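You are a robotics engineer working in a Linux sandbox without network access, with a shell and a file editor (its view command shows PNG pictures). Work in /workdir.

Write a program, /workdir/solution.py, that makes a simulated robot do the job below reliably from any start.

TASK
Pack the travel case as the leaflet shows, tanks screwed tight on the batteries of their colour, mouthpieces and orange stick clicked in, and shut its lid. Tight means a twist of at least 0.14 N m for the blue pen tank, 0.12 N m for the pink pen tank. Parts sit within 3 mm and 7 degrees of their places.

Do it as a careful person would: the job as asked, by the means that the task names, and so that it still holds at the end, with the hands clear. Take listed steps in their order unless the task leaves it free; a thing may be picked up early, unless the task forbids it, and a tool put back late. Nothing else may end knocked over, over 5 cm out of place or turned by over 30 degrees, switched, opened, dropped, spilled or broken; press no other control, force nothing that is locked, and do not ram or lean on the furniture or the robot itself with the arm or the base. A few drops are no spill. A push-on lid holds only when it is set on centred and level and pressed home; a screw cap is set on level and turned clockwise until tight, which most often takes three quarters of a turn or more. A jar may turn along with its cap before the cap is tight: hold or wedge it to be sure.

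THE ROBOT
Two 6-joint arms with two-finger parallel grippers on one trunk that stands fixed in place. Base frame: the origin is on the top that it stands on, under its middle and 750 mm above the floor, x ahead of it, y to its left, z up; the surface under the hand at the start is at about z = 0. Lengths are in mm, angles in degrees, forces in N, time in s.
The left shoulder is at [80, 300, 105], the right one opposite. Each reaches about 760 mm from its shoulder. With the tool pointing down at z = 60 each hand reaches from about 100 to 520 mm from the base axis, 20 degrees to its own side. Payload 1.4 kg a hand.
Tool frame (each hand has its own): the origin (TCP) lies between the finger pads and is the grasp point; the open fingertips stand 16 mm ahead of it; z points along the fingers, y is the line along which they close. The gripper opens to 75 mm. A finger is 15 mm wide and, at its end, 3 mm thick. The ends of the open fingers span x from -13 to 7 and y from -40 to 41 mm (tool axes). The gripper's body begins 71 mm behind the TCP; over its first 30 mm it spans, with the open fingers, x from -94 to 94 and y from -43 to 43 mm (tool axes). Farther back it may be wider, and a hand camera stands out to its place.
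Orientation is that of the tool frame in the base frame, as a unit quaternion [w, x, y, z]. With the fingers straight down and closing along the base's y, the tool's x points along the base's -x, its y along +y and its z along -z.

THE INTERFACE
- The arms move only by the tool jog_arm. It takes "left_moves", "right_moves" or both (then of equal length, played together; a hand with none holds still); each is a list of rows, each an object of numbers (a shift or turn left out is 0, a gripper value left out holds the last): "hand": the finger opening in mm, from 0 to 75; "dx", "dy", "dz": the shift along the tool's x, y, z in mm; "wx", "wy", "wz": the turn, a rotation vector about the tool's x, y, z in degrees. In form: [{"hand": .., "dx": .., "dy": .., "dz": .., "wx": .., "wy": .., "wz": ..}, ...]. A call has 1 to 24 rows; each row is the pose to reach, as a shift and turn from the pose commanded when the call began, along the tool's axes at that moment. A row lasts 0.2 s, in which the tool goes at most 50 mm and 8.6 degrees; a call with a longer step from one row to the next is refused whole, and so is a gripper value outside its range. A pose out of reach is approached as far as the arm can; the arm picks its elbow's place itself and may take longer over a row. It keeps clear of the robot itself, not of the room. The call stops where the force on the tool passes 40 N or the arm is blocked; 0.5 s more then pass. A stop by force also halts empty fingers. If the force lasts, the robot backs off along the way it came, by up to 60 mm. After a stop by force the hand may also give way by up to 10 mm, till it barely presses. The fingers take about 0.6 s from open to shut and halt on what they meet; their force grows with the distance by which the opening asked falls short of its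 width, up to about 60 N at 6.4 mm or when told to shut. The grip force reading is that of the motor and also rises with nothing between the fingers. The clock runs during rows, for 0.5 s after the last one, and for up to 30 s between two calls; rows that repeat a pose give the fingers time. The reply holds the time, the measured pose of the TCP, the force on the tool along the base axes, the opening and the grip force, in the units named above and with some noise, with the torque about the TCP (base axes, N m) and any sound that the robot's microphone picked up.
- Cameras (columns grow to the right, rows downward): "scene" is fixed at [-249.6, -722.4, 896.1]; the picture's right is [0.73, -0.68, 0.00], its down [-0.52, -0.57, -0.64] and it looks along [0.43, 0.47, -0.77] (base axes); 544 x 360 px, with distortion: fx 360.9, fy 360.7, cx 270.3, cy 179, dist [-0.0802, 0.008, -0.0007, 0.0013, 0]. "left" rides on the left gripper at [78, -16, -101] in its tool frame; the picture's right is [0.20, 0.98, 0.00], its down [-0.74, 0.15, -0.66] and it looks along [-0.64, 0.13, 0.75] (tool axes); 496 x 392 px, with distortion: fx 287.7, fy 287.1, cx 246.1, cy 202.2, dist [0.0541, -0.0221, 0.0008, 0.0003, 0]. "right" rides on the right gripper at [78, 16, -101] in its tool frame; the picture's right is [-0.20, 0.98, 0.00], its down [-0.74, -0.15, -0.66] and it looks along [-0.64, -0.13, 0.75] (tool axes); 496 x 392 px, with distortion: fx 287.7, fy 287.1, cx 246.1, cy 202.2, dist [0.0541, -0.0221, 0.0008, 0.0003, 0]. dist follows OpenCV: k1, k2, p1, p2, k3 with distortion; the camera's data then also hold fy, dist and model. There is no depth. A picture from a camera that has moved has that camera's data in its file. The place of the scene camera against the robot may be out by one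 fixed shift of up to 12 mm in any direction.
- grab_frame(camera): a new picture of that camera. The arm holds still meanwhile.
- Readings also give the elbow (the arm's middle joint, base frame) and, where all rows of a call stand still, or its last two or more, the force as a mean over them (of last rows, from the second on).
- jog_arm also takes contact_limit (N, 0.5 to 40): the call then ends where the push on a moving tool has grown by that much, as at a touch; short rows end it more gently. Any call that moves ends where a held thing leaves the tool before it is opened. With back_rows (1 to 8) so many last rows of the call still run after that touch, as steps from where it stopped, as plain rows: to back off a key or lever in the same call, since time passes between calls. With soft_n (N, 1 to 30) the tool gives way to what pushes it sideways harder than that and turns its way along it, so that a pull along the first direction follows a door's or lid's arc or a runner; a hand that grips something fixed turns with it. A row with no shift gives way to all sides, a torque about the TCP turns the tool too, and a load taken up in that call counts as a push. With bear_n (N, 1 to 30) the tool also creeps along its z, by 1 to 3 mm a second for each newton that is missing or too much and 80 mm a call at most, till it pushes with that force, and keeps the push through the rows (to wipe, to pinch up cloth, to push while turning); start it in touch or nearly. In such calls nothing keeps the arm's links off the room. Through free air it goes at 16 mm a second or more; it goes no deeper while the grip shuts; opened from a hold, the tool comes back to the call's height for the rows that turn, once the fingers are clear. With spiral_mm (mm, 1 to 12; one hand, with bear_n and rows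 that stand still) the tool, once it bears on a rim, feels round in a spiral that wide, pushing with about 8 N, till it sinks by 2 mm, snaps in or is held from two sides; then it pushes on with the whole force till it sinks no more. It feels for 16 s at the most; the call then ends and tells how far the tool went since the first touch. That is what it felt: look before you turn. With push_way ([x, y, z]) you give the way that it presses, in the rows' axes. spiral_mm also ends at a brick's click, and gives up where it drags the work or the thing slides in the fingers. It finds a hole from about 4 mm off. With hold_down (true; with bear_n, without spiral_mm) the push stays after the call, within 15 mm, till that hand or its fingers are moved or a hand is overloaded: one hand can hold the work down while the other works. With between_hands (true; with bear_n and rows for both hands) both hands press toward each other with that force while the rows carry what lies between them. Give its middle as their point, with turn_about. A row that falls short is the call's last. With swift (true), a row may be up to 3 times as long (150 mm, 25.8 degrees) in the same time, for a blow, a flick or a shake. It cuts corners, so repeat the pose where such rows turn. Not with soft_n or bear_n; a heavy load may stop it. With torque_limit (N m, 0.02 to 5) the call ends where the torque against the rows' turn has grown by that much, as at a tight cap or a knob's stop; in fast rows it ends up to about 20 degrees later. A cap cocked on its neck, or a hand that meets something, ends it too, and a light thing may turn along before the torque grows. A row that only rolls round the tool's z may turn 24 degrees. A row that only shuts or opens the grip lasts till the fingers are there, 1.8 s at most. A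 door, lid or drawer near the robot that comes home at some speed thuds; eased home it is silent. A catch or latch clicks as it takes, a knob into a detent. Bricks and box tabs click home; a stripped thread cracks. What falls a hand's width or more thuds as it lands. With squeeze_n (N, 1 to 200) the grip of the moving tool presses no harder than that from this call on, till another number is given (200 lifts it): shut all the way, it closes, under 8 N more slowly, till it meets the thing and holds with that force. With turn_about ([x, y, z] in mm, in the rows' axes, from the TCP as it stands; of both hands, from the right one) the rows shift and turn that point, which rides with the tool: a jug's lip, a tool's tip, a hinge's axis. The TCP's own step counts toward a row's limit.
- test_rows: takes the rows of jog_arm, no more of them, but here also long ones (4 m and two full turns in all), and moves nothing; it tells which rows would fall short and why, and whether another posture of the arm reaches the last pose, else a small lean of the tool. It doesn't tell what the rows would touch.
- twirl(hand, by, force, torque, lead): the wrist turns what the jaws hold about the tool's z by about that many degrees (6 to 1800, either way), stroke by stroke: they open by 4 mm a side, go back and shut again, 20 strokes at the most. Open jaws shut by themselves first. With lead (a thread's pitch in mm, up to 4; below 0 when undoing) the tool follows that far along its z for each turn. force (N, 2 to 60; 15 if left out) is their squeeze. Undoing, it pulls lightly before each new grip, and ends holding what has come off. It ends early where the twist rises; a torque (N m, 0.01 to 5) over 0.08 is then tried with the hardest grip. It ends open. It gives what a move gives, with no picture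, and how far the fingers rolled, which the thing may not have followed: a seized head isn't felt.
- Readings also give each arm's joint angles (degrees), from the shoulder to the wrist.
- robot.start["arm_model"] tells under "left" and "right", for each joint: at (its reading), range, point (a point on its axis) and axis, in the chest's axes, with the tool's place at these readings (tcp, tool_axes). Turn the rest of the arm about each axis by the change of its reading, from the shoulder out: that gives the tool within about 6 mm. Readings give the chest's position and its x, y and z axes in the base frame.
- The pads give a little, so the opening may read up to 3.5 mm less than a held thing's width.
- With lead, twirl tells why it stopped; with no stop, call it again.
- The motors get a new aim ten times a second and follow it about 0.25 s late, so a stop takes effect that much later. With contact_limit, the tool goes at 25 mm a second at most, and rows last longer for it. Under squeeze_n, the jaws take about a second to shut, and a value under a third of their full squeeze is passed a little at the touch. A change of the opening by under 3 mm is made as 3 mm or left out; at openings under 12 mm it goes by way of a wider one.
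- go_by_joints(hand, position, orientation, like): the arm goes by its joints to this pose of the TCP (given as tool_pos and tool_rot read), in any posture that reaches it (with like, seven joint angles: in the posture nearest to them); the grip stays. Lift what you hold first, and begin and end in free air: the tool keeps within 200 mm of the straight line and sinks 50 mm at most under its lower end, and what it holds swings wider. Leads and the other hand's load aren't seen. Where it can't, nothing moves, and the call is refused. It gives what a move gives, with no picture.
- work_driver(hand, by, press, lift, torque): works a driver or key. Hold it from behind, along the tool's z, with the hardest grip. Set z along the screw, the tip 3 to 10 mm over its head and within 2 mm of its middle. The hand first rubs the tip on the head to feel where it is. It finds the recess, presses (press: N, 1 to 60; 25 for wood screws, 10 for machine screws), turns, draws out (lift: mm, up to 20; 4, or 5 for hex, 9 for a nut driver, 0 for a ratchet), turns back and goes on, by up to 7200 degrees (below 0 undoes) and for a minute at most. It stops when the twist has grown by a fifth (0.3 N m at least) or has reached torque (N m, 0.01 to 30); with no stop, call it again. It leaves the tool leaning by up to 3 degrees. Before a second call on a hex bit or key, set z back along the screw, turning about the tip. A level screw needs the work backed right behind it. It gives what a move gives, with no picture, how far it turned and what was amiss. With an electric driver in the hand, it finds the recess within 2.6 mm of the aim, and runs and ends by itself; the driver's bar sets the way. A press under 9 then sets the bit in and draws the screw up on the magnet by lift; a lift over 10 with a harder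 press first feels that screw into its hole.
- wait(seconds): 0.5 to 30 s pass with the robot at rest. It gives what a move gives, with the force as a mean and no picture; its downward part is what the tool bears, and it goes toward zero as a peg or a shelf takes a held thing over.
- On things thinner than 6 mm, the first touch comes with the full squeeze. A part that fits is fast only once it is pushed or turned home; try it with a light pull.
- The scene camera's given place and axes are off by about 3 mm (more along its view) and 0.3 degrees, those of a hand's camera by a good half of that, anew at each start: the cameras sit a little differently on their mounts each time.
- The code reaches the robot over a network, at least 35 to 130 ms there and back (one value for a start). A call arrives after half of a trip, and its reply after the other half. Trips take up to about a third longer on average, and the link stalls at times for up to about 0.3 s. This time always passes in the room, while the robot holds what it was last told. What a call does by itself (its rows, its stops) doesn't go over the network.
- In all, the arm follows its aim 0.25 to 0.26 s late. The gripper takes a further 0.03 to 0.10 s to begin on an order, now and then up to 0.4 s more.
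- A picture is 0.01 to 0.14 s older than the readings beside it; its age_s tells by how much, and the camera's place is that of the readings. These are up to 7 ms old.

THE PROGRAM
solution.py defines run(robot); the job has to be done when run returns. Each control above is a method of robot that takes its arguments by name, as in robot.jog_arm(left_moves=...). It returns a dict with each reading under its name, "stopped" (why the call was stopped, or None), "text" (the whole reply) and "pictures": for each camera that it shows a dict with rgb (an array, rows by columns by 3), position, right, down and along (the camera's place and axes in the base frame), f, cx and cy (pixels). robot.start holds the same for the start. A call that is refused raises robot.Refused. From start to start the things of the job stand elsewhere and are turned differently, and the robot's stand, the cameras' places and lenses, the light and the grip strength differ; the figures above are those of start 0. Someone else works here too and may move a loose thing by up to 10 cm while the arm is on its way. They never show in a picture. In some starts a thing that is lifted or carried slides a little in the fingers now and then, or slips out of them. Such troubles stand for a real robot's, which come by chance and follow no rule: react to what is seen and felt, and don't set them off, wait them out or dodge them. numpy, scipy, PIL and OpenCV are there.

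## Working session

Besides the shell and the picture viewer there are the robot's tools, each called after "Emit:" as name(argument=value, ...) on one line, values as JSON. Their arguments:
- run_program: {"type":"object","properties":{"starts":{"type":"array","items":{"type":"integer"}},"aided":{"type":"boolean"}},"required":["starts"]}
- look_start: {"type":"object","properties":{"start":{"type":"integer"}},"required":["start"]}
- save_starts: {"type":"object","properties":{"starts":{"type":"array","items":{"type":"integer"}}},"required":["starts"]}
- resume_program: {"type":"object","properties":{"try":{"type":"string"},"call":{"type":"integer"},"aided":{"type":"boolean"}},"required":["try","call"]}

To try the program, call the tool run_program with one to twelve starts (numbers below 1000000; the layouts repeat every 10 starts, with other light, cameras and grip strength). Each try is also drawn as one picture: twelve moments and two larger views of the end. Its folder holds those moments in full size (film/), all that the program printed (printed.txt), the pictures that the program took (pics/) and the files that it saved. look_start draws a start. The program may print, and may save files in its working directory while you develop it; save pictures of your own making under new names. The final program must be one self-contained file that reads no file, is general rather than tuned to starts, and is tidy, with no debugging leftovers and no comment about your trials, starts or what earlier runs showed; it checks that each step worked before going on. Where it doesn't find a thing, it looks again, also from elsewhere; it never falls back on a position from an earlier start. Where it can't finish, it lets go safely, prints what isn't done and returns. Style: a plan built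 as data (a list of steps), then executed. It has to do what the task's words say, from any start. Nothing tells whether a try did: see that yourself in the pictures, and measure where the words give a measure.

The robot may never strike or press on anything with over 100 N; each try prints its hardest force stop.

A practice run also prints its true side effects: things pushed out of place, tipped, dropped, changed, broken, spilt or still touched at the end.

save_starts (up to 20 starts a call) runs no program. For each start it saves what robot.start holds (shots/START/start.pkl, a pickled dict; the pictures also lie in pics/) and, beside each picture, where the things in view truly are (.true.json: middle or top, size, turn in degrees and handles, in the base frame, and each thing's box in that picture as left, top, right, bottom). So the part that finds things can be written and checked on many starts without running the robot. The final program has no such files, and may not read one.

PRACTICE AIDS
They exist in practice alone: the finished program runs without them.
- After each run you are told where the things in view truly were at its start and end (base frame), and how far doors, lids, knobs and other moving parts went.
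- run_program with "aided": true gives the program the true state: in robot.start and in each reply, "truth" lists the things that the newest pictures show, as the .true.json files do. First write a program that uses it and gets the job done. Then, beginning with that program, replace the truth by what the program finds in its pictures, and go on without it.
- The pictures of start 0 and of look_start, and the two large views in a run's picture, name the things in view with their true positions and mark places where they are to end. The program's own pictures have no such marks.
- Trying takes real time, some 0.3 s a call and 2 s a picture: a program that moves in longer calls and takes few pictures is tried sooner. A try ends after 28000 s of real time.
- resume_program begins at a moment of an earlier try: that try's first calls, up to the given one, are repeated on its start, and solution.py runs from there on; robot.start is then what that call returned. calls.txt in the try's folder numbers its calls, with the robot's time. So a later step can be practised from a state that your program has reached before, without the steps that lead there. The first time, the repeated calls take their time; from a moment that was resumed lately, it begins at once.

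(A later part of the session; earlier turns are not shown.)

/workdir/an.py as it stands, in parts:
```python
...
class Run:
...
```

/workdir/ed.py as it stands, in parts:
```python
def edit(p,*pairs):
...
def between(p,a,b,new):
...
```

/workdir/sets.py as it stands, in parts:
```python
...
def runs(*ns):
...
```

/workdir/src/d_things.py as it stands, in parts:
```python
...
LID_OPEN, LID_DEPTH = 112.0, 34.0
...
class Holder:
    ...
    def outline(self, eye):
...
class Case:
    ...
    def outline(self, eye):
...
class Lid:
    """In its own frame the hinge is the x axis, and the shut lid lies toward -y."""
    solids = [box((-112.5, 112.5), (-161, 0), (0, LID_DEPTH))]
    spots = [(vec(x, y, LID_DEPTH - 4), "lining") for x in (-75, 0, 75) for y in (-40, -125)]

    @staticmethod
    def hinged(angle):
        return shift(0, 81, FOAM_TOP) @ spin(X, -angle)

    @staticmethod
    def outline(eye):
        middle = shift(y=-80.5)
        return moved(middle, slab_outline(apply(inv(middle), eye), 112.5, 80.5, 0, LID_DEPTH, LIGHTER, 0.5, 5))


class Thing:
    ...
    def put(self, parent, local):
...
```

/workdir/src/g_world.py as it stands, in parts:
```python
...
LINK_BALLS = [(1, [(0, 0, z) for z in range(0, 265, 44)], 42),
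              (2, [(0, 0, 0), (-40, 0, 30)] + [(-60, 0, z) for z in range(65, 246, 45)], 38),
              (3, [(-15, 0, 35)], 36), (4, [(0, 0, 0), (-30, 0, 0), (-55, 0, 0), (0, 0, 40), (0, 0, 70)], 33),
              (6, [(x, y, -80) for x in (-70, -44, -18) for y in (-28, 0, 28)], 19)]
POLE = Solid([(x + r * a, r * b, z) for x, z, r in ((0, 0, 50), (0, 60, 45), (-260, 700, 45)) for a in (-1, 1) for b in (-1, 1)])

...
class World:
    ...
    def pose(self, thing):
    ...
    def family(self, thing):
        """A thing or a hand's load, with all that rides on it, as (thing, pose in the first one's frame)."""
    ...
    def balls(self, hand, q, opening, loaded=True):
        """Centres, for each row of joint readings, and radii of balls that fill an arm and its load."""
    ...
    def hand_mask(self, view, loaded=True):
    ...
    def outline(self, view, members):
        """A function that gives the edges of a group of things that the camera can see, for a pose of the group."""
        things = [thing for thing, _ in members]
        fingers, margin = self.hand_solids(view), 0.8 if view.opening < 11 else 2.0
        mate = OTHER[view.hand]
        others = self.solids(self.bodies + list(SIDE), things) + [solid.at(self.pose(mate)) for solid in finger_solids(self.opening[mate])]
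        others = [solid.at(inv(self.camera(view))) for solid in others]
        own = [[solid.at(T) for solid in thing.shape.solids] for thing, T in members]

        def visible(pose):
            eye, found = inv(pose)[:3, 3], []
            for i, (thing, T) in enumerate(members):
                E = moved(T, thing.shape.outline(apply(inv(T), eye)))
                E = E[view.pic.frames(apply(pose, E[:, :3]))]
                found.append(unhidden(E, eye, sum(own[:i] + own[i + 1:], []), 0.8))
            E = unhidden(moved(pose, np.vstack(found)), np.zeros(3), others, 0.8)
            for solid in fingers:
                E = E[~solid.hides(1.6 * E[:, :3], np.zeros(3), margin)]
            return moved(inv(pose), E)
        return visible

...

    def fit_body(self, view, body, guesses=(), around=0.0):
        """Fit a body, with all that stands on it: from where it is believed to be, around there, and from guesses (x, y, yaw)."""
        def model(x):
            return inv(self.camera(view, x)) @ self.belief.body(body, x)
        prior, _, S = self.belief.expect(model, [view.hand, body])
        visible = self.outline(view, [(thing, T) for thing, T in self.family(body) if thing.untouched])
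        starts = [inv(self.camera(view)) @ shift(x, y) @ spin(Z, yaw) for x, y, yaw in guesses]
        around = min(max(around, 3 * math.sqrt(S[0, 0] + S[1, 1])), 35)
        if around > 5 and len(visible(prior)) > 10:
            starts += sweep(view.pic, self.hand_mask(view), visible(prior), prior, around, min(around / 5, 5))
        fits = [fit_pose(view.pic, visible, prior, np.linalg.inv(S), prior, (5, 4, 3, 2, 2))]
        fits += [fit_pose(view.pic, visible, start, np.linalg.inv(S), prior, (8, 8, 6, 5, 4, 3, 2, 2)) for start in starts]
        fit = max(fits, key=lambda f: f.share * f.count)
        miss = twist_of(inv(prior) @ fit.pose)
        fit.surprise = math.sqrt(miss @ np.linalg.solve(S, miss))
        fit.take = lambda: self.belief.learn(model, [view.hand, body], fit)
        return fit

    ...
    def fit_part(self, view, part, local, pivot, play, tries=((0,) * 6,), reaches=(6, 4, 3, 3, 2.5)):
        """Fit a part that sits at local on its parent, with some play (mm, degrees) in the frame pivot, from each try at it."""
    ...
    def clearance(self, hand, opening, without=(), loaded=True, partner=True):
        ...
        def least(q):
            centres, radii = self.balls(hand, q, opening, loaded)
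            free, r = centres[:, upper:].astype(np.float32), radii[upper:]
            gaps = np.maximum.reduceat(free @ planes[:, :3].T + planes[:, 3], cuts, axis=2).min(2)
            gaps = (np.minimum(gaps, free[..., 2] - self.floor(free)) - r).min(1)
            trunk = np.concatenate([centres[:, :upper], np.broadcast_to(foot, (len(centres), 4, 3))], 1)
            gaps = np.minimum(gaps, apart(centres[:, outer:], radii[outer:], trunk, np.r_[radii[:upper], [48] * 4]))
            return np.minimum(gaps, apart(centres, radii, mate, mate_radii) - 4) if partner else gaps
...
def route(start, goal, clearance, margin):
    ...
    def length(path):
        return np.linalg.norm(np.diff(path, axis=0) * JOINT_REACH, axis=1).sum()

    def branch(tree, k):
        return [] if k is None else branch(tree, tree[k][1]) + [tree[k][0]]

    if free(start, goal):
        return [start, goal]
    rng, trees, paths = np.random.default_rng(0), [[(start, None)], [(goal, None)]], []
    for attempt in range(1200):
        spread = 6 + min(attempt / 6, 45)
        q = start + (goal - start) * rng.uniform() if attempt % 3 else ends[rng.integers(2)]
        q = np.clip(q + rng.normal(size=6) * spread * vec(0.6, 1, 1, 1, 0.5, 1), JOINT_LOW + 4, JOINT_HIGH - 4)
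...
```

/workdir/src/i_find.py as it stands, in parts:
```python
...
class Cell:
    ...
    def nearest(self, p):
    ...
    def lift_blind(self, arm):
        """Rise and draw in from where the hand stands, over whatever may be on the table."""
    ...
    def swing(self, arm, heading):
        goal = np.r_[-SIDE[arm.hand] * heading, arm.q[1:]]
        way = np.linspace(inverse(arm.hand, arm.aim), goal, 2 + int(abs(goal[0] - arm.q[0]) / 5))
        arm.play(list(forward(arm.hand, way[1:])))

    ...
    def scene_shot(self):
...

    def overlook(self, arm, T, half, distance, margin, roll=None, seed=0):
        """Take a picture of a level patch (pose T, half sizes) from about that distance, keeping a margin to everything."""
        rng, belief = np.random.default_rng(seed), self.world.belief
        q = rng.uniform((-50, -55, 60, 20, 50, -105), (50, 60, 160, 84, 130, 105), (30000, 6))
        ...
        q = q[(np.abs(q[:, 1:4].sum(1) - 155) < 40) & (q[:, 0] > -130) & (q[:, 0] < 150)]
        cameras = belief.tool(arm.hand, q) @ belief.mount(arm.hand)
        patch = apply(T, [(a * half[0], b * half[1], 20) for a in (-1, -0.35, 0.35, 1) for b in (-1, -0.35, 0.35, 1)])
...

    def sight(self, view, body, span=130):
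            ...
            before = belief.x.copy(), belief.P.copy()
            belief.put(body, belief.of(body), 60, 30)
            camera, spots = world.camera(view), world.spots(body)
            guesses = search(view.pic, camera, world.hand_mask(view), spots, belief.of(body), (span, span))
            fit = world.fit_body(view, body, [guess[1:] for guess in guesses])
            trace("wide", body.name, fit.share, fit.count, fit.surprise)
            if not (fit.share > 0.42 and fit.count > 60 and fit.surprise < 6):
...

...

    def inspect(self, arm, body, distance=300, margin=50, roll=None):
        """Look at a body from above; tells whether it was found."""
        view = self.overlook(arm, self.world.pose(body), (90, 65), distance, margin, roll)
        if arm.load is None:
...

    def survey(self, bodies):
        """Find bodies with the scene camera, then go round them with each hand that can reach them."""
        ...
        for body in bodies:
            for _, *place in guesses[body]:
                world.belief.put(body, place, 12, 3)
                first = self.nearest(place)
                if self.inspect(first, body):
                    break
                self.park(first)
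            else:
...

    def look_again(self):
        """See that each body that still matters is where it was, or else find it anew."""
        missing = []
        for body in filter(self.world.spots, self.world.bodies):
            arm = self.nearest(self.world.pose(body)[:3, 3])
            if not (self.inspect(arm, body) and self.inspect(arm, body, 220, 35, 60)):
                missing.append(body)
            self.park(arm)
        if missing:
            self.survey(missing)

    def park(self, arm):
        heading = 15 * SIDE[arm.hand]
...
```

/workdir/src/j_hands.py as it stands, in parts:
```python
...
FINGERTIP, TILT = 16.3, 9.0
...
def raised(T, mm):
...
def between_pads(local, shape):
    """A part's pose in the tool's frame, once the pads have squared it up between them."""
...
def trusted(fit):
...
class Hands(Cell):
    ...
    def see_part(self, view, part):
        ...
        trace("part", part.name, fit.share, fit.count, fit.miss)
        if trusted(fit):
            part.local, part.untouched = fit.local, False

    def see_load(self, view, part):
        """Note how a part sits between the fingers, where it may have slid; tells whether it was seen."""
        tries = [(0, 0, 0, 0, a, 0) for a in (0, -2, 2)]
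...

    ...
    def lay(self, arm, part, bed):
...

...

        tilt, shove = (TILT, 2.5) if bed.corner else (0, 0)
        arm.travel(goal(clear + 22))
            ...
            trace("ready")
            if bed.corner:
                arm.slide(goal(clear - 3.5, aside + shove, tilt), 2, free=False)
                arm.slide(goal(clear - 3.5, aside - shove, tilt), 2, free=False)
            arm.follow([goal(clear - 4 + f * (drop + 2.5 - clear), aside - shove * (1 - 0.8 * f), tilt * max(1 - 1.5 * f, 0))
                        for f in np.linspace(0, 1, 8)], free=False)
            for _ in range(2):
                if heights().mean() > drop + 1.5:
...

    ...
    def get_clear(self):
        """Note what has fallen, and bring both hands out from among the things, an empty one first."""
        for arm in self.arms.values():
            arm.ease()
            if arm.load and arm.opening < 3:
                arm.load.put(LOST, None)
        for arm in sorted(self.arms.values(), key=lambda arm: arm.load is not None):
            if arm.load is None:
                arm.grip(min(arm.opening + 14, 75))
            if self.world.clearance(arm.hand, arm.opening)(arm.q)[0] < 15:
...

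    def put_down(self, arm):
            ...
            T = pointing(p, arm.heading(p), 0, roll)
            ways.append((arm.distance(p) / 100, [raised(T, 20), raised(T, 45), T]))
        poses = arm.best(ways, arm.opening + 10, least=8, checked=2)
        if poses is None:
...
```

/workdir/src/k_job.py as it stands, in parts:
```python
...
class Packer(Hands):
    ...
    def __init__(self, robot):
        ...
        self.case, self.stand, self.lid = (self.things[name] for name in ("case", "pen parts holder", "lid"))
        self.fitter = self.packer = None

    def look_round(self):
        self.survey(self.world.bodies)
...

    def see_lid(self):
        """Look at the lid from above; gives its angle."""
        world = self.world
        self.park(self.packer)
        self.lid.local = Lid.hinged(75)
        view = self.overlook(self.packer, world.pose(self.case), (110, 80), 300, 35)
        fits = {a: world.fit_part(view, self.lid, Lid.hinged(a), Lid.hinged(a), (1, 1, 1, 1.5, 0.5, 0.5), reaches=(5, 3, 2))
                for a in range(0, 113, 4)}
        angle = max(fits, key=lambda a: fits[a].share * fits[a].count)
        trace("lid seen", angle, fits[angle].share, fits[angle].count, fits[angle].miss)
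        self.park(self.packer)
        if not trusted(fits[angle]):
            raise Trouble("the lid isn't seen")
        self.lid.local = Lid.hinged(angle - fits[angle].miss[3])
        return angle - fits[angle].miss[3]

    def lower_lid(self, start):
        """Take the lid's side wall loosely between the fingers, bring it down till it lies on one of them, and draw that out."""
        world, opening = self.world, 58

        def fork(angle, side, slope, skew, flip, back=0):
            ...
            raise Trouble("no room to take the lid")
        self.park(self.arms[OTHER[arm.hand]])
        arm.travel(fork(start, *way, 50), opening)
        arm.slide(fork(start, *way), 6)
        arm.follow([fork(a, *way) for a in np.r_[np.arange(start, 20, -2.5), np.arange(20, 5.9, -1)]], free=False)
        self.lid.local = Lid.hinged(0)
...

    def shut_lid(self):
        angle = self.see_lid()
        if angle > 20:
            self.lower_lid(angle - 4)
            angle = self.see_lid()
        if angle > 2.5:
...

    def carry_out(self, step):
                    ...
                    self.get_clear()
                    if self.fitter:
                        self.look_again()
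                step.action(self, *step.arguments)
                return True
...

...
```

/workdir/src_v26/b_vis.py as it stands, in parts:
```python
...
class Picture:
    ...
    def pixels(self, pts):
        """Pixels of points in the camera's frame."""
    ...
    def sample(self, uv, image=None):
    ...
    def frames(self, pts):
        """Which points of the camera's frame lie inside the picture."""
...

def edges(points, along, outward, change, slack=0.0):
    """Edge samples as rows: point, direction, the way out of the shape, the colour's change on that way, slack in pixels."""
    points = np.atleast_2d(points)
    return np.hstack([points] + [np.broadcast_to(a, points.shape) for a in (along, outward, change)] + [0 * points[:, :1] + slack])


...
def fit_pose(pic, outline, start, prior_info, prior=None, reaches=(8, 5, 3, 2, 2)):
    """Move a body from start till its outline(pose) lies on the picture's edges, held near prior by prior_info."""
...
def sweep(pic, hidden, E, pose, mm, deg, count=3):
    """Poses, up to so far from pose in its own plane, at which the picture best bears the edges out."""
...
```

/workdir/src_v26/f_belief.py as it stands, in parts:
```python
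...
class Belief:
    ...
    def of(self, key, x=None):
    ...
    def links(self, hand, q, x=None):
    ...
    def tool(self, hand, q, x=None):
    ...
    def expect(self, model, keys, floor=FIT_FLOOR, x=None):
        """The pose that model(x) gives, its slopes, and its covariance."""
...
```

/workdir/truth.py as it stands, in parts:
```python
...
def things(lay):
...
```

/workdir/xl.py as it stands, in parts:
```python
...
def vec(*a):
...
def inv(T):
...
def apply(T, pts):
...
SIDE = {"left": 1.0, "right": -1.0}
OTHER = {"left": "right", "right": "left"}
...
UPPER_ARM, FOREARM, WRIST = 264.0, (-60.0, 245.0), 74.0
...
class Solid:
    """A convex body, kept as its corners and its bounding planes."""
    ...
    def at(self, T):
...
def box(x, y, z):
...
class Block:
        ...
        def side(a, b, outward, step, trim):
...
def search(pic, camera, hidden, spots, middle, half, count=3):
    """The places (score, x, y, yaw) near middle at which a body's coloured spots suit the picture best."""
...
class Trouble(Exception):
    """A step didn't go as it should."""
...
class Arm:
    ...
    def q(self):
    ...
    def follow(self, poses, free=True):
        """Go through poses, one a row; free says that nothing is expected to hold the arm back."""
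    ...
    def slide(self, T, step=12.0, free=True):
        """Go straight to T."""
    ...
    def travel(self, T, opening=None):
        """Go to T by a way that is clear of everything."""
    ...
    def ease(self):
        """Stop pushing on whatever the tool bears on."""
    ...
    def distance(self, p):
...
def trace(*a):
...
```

View /tmp/a.png

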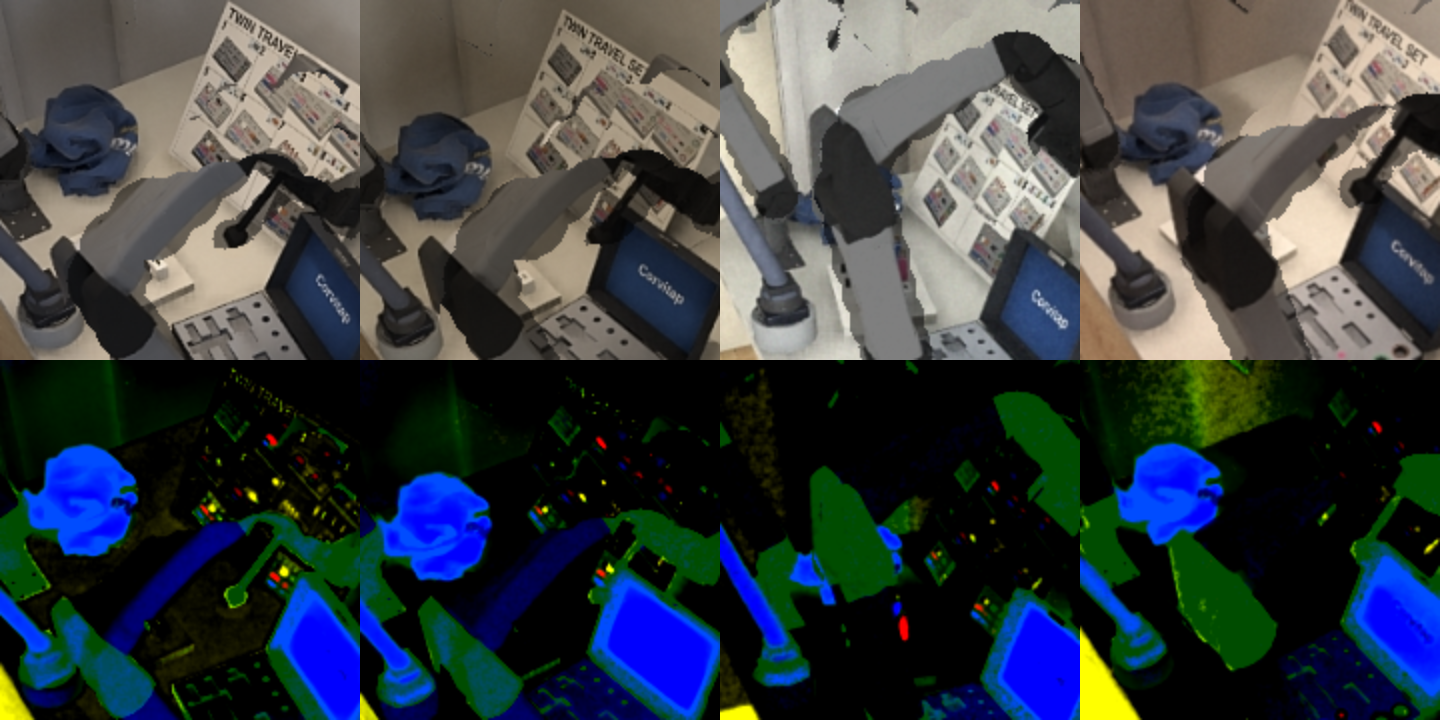

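```bash
cd /workdir && python3 - <<'E'
from ed import *
# --- finding
edit('src/i_find.py','''        for arm in self.arms.values():
            self.lift_blind(arm)
        for heading in (50, -5):
            for arm in self.arms.values():
                self.swing(arm, heading * SIDE[arm.hand])
            shots.append(self.scene_shot())
''','''        for arm in self.arms.values():
            self.lift_blind(arm)
            self.swing(arm, 45)
        for heading in (80, 45, -5):
            self.swing(self.nearest(shots[0][0]["position"]), heading)
            shots.append(self.scene_shot())
''','''        goal = np.r_[-SIDE[arm.hand] * heading, arm.q[1:]]
''','''        """Turn a raised arm so far toward its own side."""
        goal = np.r_[-heading, arm.q[1:]]
''','''            for _, *place in guesses[body]:
                world.belief.put(body, place, 12, 3)
                first = self.nearest(place)
                if self.inspect(first, body):
                    break
''','''            for place in [guess[1:] for guess in guesses[body]] + [(220, y, 0) for y in range(-500, 501, 200)]:
                world.belief.put(body, place, 12, 3)
                first = self.nearest(place)
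                if self.inspect(first, body, lowest=200):
                    break
''','''    def inspect(self, arm, body, distance=300, margin=50, roll=None):''','''    def inspect(self, arm, body, distance=300, margin=50, roll=None, lowest=0):''',
'''(90, 65), distance, margin, roll)''','''(90, 65), distance, margin, roll, lowest)''',
'''roll=None, seed=0):''','''roll=None, lowest=0):''','np.random.default_rng(seed)','np.random.default_rng(0)',
'''        cameras = belief.tool(arm.hand, q) @''','''        q = q[belief.tool(arm.hand, q)[:, 2, 3] > lowest]
        cameras = belief.tool(arm.hand, q) @''',
'''            belief.put(body, belief.of(body), 60, 30)
            camera, spots = world.camera(view), world.spots(body)
            guesses = search(view.pic, camera, world.hand_mask(view), spots, belief.of(body), (span, span))
            fit = world.fit_body(view, body, [guess[1:] for guess in guesses])
''','''            guesses = search(view.pic, world.camera(view), world.hand_mask(view), world.spots(body), belief.of(body), (span, span))
            fits = {}
            for _, *place in guesses:
                belief.put(body, place, 20, 6)
                fits[tuple(place)] = world.fit_body(view, body)
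            place, fit = max(fits.items(), key=lambda entry: entry[1].share * entry[1].count)
            belief.put(body, place, 20, 6)
''')
between('src/i_find.py','    def look_again','    def park','''    def look_again(self):
        """Look whether each body that still matters is where it was; gives those that weren't seen."""
        missing = []
        for body in filter(self.world.spots, self.world.bodies):
            arm = self.nearest(self.world.pose(body)[:3, 3])
            if not (self.inspect(arm, body, lowest=200) and self.inspect(arm, body, 220, 35, 60)):
                missing.append(body)
            self.park(arm)
        return missing

''')
between('src/g_world.py','    def fit_body','        fit = max(fits','''    def fit_body(self, view, body):
        """Fit a body, with all that stands on it, from where it is believed to be and from around there."""
        def model(x):
            return inv(self.camera(view, x)) @ self.belief.body(body, x)
        prior, _, S = self.belief.expect(model, [view.hand, body])
        visible = self.outline(view, [(thing, T) for thing, T in self.family(body) if thing.untouched])
        fits = [fit_pose(view.pic, visible, prior, np.linalg.inv(S), prior, (5, 4, 3, 2, 2))]
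        around = min(3 * math.sqrt(S[0, 0] + S[1, 1]), 35)
        if around > 5 and len(visible(prior)) > 10:
            for start in sweep(view.pic, self.hand_mask(view), visible(prior), prior, around, min(around / 5, 5)):
                fits.append(fit_pose(view.pic, visible, start, np.linalg.inv(S), prior, (8, 8, 6, 5, 4, 3, 2, 2)))
''')
edit('src/g_world.py','''        own = [[solid.at(T)''','''        centres, radii = (a[..., :len(LINK_BALLS[0][1])] for a in (self.balls(view.hand, view.q, 0)[0][0].T, self.balls(view.hand, view.q, 0)[1]))
        own = [[solid.at(T)''') if 0 else None
edit('src/g_world.py','''        others = [solid.at(inv(self.camera(view))) for solid in others]
''','''        others.append(UPPER_LINK.at(self.belief.links(view.hand, view.q)[1]))
        others = [solid.at(inv(self.camera(view))) for solid in others]
''','POLE = Solid(','UPPER_LINK = box((-42, 42), (-48, 48), (-60, UPPER_ARM))\nPOLE = Solid(',
'np.r_[radii[:upper], [48] * 4]))','np.r_[radii[:upper], [48] * 4] + 8))')
# --- plug
edit('src/j_hands.py','''        if trusted(fit):
            part.local = fit.local
        return trusted(fit)
''','''        if trusted(fit):
            part.local = between_pads(fit.local, part.shape) if isinstance(part.shape, Block) else fit.local
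''','''where it may have slid; tells whether it was seen."""''','''where it may have slid."""''',
'(TILT, 2.5) if bed.corner','(TILT, 3.2) if bed.corner',
'''            if bed.corner:
                arm.slide(goal(clear - 3.5, aside + shove, tilt), 2, free=False)
                arm.slide(goal(clear - 3.5, aside - shove, tilt), 2, free=False)
            arm.follow([goal(clear - 4 + f * (drop + 2.5 - clear), aside - shove * (1 - 0.8 * f), tilt * max(1 - 1.5 * f, 0))
                        for f in np.linspace(0, 1, 8)], free=False)
''','''            dip = clear - 4
            if bed.corner:
                arm.slide(goal(clear - 7, aside + shove, tilt), 2, free=False)
                arm.ease()
                dip = (arm.pose - goal(0, aside + shove, tilt))[2, 3]
                trace("dip", dip - clear)
                arm.slide(goal(dip, aside - shove, tilt), 2, free=False)
                trace("cornered", apply(inv(world.pose(case)), arm.pose[:3, 3]) - apply(inv(world.pose(case)), goal(dip, (0, 0), tilt)[:3, 3]))
            arm.follow([goal(dip + f * (drop - 1.5 - dip), aside - shove * (1 - 0.8 * f), tilt * max(1 - 1.5 * f, 0))
                        for f in np.linspace(0, 1, 8)], free=False)
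''','''            ways.append((arm.distance(p) / 100, [raised(T, 20), raised(T, 45), T]))
''','''            if p[0] > 140:
                ways.append((arm.distance(p) / 100, [raised(T, 20), raised(T, 45), T]))
''')
# --- lid
between('src/k_job.py','    def see_lid','    def lower_lid','''    def see_lid(self):
        """Look at the lid from above; gives the angle at which its outline fits best and is filled with dark."""
        world, arm, lid = self.world, self.packer, self.lid
        for roll in (None, 50, -50):
            lid.local = Lid.hinged(75)
            view, fits = self.overlook(arm, world.pose(self.case), (110, 80), 300, 35, roll), {}
            for angle in range(0, 113, 4):
                hinged = Lid.hinged(angle)
                if view.pic.dark_share(apply(inv(world.camera(view)) @ world.pose(self.case) @ hinged, Lid.face)) > 0.85:
                    fit = world.fit_part(view, lid, hinged, hinged, (1, 1, 1, 1.5, 0.5, 0.5), reaches=(5, 3, 2))
                    trace("lid seen", angle, fit.share, fit.count, fit.miss)
                    if trusted(fit):
                        fits[angle - fit.miss[3]] = fit.share * fit.count
            if fits:
                lid.local = Lid.hinged(max(fits, key=fits.get))
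                self.park(arm)
                return max(fits, key=fits.get)
        raise Trouble("the lid isn't seen")

''')
edit('src/k_job.py','''        angle = self.see_lid()
        if angle > 20:
            self.lower_lid(angle - 4)
''','''        angle = self.see_lid() if self.lid_touched else LID_OPEN
        if angle > 20:
            self.lower_lid(angle - 4)
''','''        self.park(self.arms[OTHER[arm.hand]])
        arm.travel(fork(start, *way, 50), opening)
''','''        self.park(self.arms[OTHER[arm.hand]])
        arm.travel(fork(start, *way, 50), opening)
        self.lid_touched = True
''','''        self.fitter = self.packer = None
''','''        self.fitter = self.packer = None
        self.lid_touched = False
''','''                    if self.fitter:
                        self.look_again()
''','''                    missing = self.look_again() if self.fitter else []
                    if missing and not self.lid_touched:
                        self.survey(missing)
''')
edit('src/d_things.py','''    spots = [(vec(x, y, LID_DEPTH - 4)''','''    face = [(x, y, LID_DEPTH - 4) for x in range(-100, 101, 20) for y in range(-150, 0, 20)]
    spots = [(vec(x, y, LID_DEPTH - 4)''')
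edit('src/b_vis.py','''

def edges(points''','''
    def dark_share(self, pts):
        """The share of those points of the camera's frame that lie in the picture at which it is dark."""
        grey, uv = self.smooth.mean(2), self.pixels(pts[self.frames(pts)])
        return float(np.mean(self.sample(uv, grey) < 0.45 * np.percentile(grey, 95))) if len(uv) > 10 else 0.0


def edges(points''')
E
./mk.sh exp/e13.py; cat src/f_belief.py | sed -n 1,83p | grep -n "def \|\"\"\"" ; python3 - <<'E'
from sets import *
T=[(27,30,862,112),(27,32,1104,112),(27,33,1231,112),(27,33,1243,0),(27,34,838,112),(27,36,798,112)]
for n,s,r in runs(26,25):
    if any('thud' in l for l in open(r.d+'/trace.txt')): T.append((n,s,r.pics[-1],0))
for n,s,i,true in T:
    r=Run(n,s); w,v=r.world(i); lid=w.things['lid']; out=[]
    for a in range(0,113,4):
        H=Lid.hinged(a); d=v.pic.dark_share(apply(inv(w.camera(v))@w.pose(w.things['case'])@H,Lid.face))
        if d>.85:
            f=w.fit_part(v,lid,H,H,(1,1,1,1.5,.5,.5),reaches=(5,3,2))
            out.append((round(f.share*f.count) if trusted(f) else 0,round(a-f.miss[3],1),round(d,2),round(f.share,2)))
    print(n,s,true,len(out),[tuple(map(float,o)) for o in sorted(out)[::-1][:3]])
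E
```

```text
6:    """A Kalman filter over each arm's errors and the place (x, y, yaw) of each body on the table."""
14:    def __init__(self, bodies):
20:    def of(self, key, x=None):
23:    def slack(self, hand, q, x=None):
24:        """True joint angles less those that are read."""
28:    def links(self, hand, q, x=None):
32:    def tool(self, hand, q, x=None):
35:    def mount(self, hand, x=None):
38:    def body(self, body, x=None):
42:    def joints(self, hand, T):
43:        """The joint readings at which the tool truly is at T, or None."""
47:    def put(self, body, place, mm, deg):
52:    def doubt(self, body, mm, deg):
56:    def stir(self, hand, travel):
57:        """A joint that moves takes up its play anew."""
64:    def expect(self, model, keys, floor=FIT_FLOOR, x=None):
65:        """The pose that model(x) gives, its slopes, and its covariance."""
72:    def learn(self, model, keys, fit, floor=FIT_FLOOR):
73:        """Take in a fit that was made with what expect gave as its prior."""
27 30 112 12 [(37.0, 113.8, 0.97, 0.67), (36.0, 91.2, 0.97, 0.66), (35.0, 108.6, 0.95, 0.95)]
27 32 112 14 [(0.0, 112.0, 0.97, 0.0), (0.0, 108.0, 0.94, 0.0), (0.0, 104.0, 0.94, 0.0)]
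27 33 112 22 [(15.0, 112.1, 0.99, 1.0), (14.0, 104.3, 1.0, 0.57), (13.0, 100.4, 1.0, 0.56)]
27 33 0 5 [(61.0, 1.2, 0.91, 0.91), (59.0, 3.3, 0.95, 0.88), (56.0, 9.0, 0.9, 0.82)]
27 34 112 15 [(24.0, 76.4, 0.98, 0.68), (23.0, 112.0, 1.0, 1.0), (23.0, 108.1, 1.0, 0.63)]
27 36 112 14 [(27.0, 72.7, 0.93, 0.68), (26.0, 69.0, 0.92, 0.66), (24.0, 108.0, 0.99, 1.0)]
26 20 0 4 [(117.0, 0.2, 0.97, 1.0), (100.0, 0.1, 0.97, 0.99), (0.0, 13.1, 0.93, 0.49)]
26 21 0 4 [(94.0, -1.2, 0.94, 0.98), (75.0, -1.2, 0.97, 0.78), (0.0, 11.8, 0.94, 0.47)]
26 23 0 4 [(67.0, -1.2, 0.94, 0.95), (38.0, 0.7, 0.97, 0.61), (0.0, 12.1, 0.95, 0.47)]
26 24 0 4 [(105.0, -0.1, 0.97, 1.0), (87.0, -0.5, 0.95, 1.0), (0.0, 12.9, 0.94, 0.54)]
26 25 0 5 [(82.0, -0.2, 0.96, 1.0), (82.0, -0.3, 0.96, 1.0), (0.0, 17.4, 0.88, 0.3)]
26 26 0 0 []
26 28 0 4 [(23.0, 112.0, 1.0, 0.76), (21.0, 110.7, 1.0, 0.7), (0.0, 106.4, 1.0, 0.37)]
26 29 0 5 [(80.0, -0.3, 0.93, 0.92), (73.0, 3.8, 0.99, 0.89), (72.0, 2.8, 0.97, 0.88)]
25 0 0 0 []
25 2 0 0 []
25 7 0 8 [(0.0, 28.1, 0.97, 0.14), (0.0, 23.8, 0.89, 0.55), (0.0, 19.9, 1.0, 0.04)]
```

```bash
cd /workdir && wc src/*.py && cat mk.sh dry.sh tr.sh
```

```text
   160    739   5005 src/a_kin.py
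   168   1229   8456 src/b_vis.py
   170   1112   7644 src/c_shapes.py
   148   1080   7822 src/d_things.py
    60    464   3274 src/e_search.py
    83    497   3659 src/f_belief.py
   278   1815  15123 src/g_world.py
   180    949   8200 src/h_arm.py
   150    895   7910 src/i_find.py
   384   2409  19655 src/j_hands.py
   231   1253  11765 src/k_job.py
    33    187   1756 src/l_run.py
    52    181   2858 src/x_bot.py
  2097  12810 103127 total
#!/bin/bash
# mk.sh [exp file]: build xl.py (for analysis) and solution.py (experiment)
cat src/[a-w]_*.py src/x_bot.py > xl.py
[ -n "$1" ] && cat xl.py $1 > solution.py
true
#!/bin/bash
# dry.sh pattern starts... : dry runs in scratch folders
p=$1; shift
for i in "$@"; do (mkdir -p /tmp/f$i; cd /tmp/f$i; ln -sf /workdir/{solution.py,truth.pkl,shots} .; python3 /workdir/fake.py $i; grep "$p" trace.txt) > /tmp/f$i.out 2>&1 & 
[ $(jobs -r | wc -l) -ge 2 ] && wait -n; done; wait; for i in "$@"; do cat /tmp/f$i.out | cut -c1-250 | tr '\n' ';'; echo; done
#!/bin/bash
# tr.sh run [start] : filtered trace
cat runs/$(printf %03d $1)_start${2:-*}/trace.txt | grep -v "head pan\|sight\|guess\|fingers\|^ \|^Trace" | cut -c1-200
```

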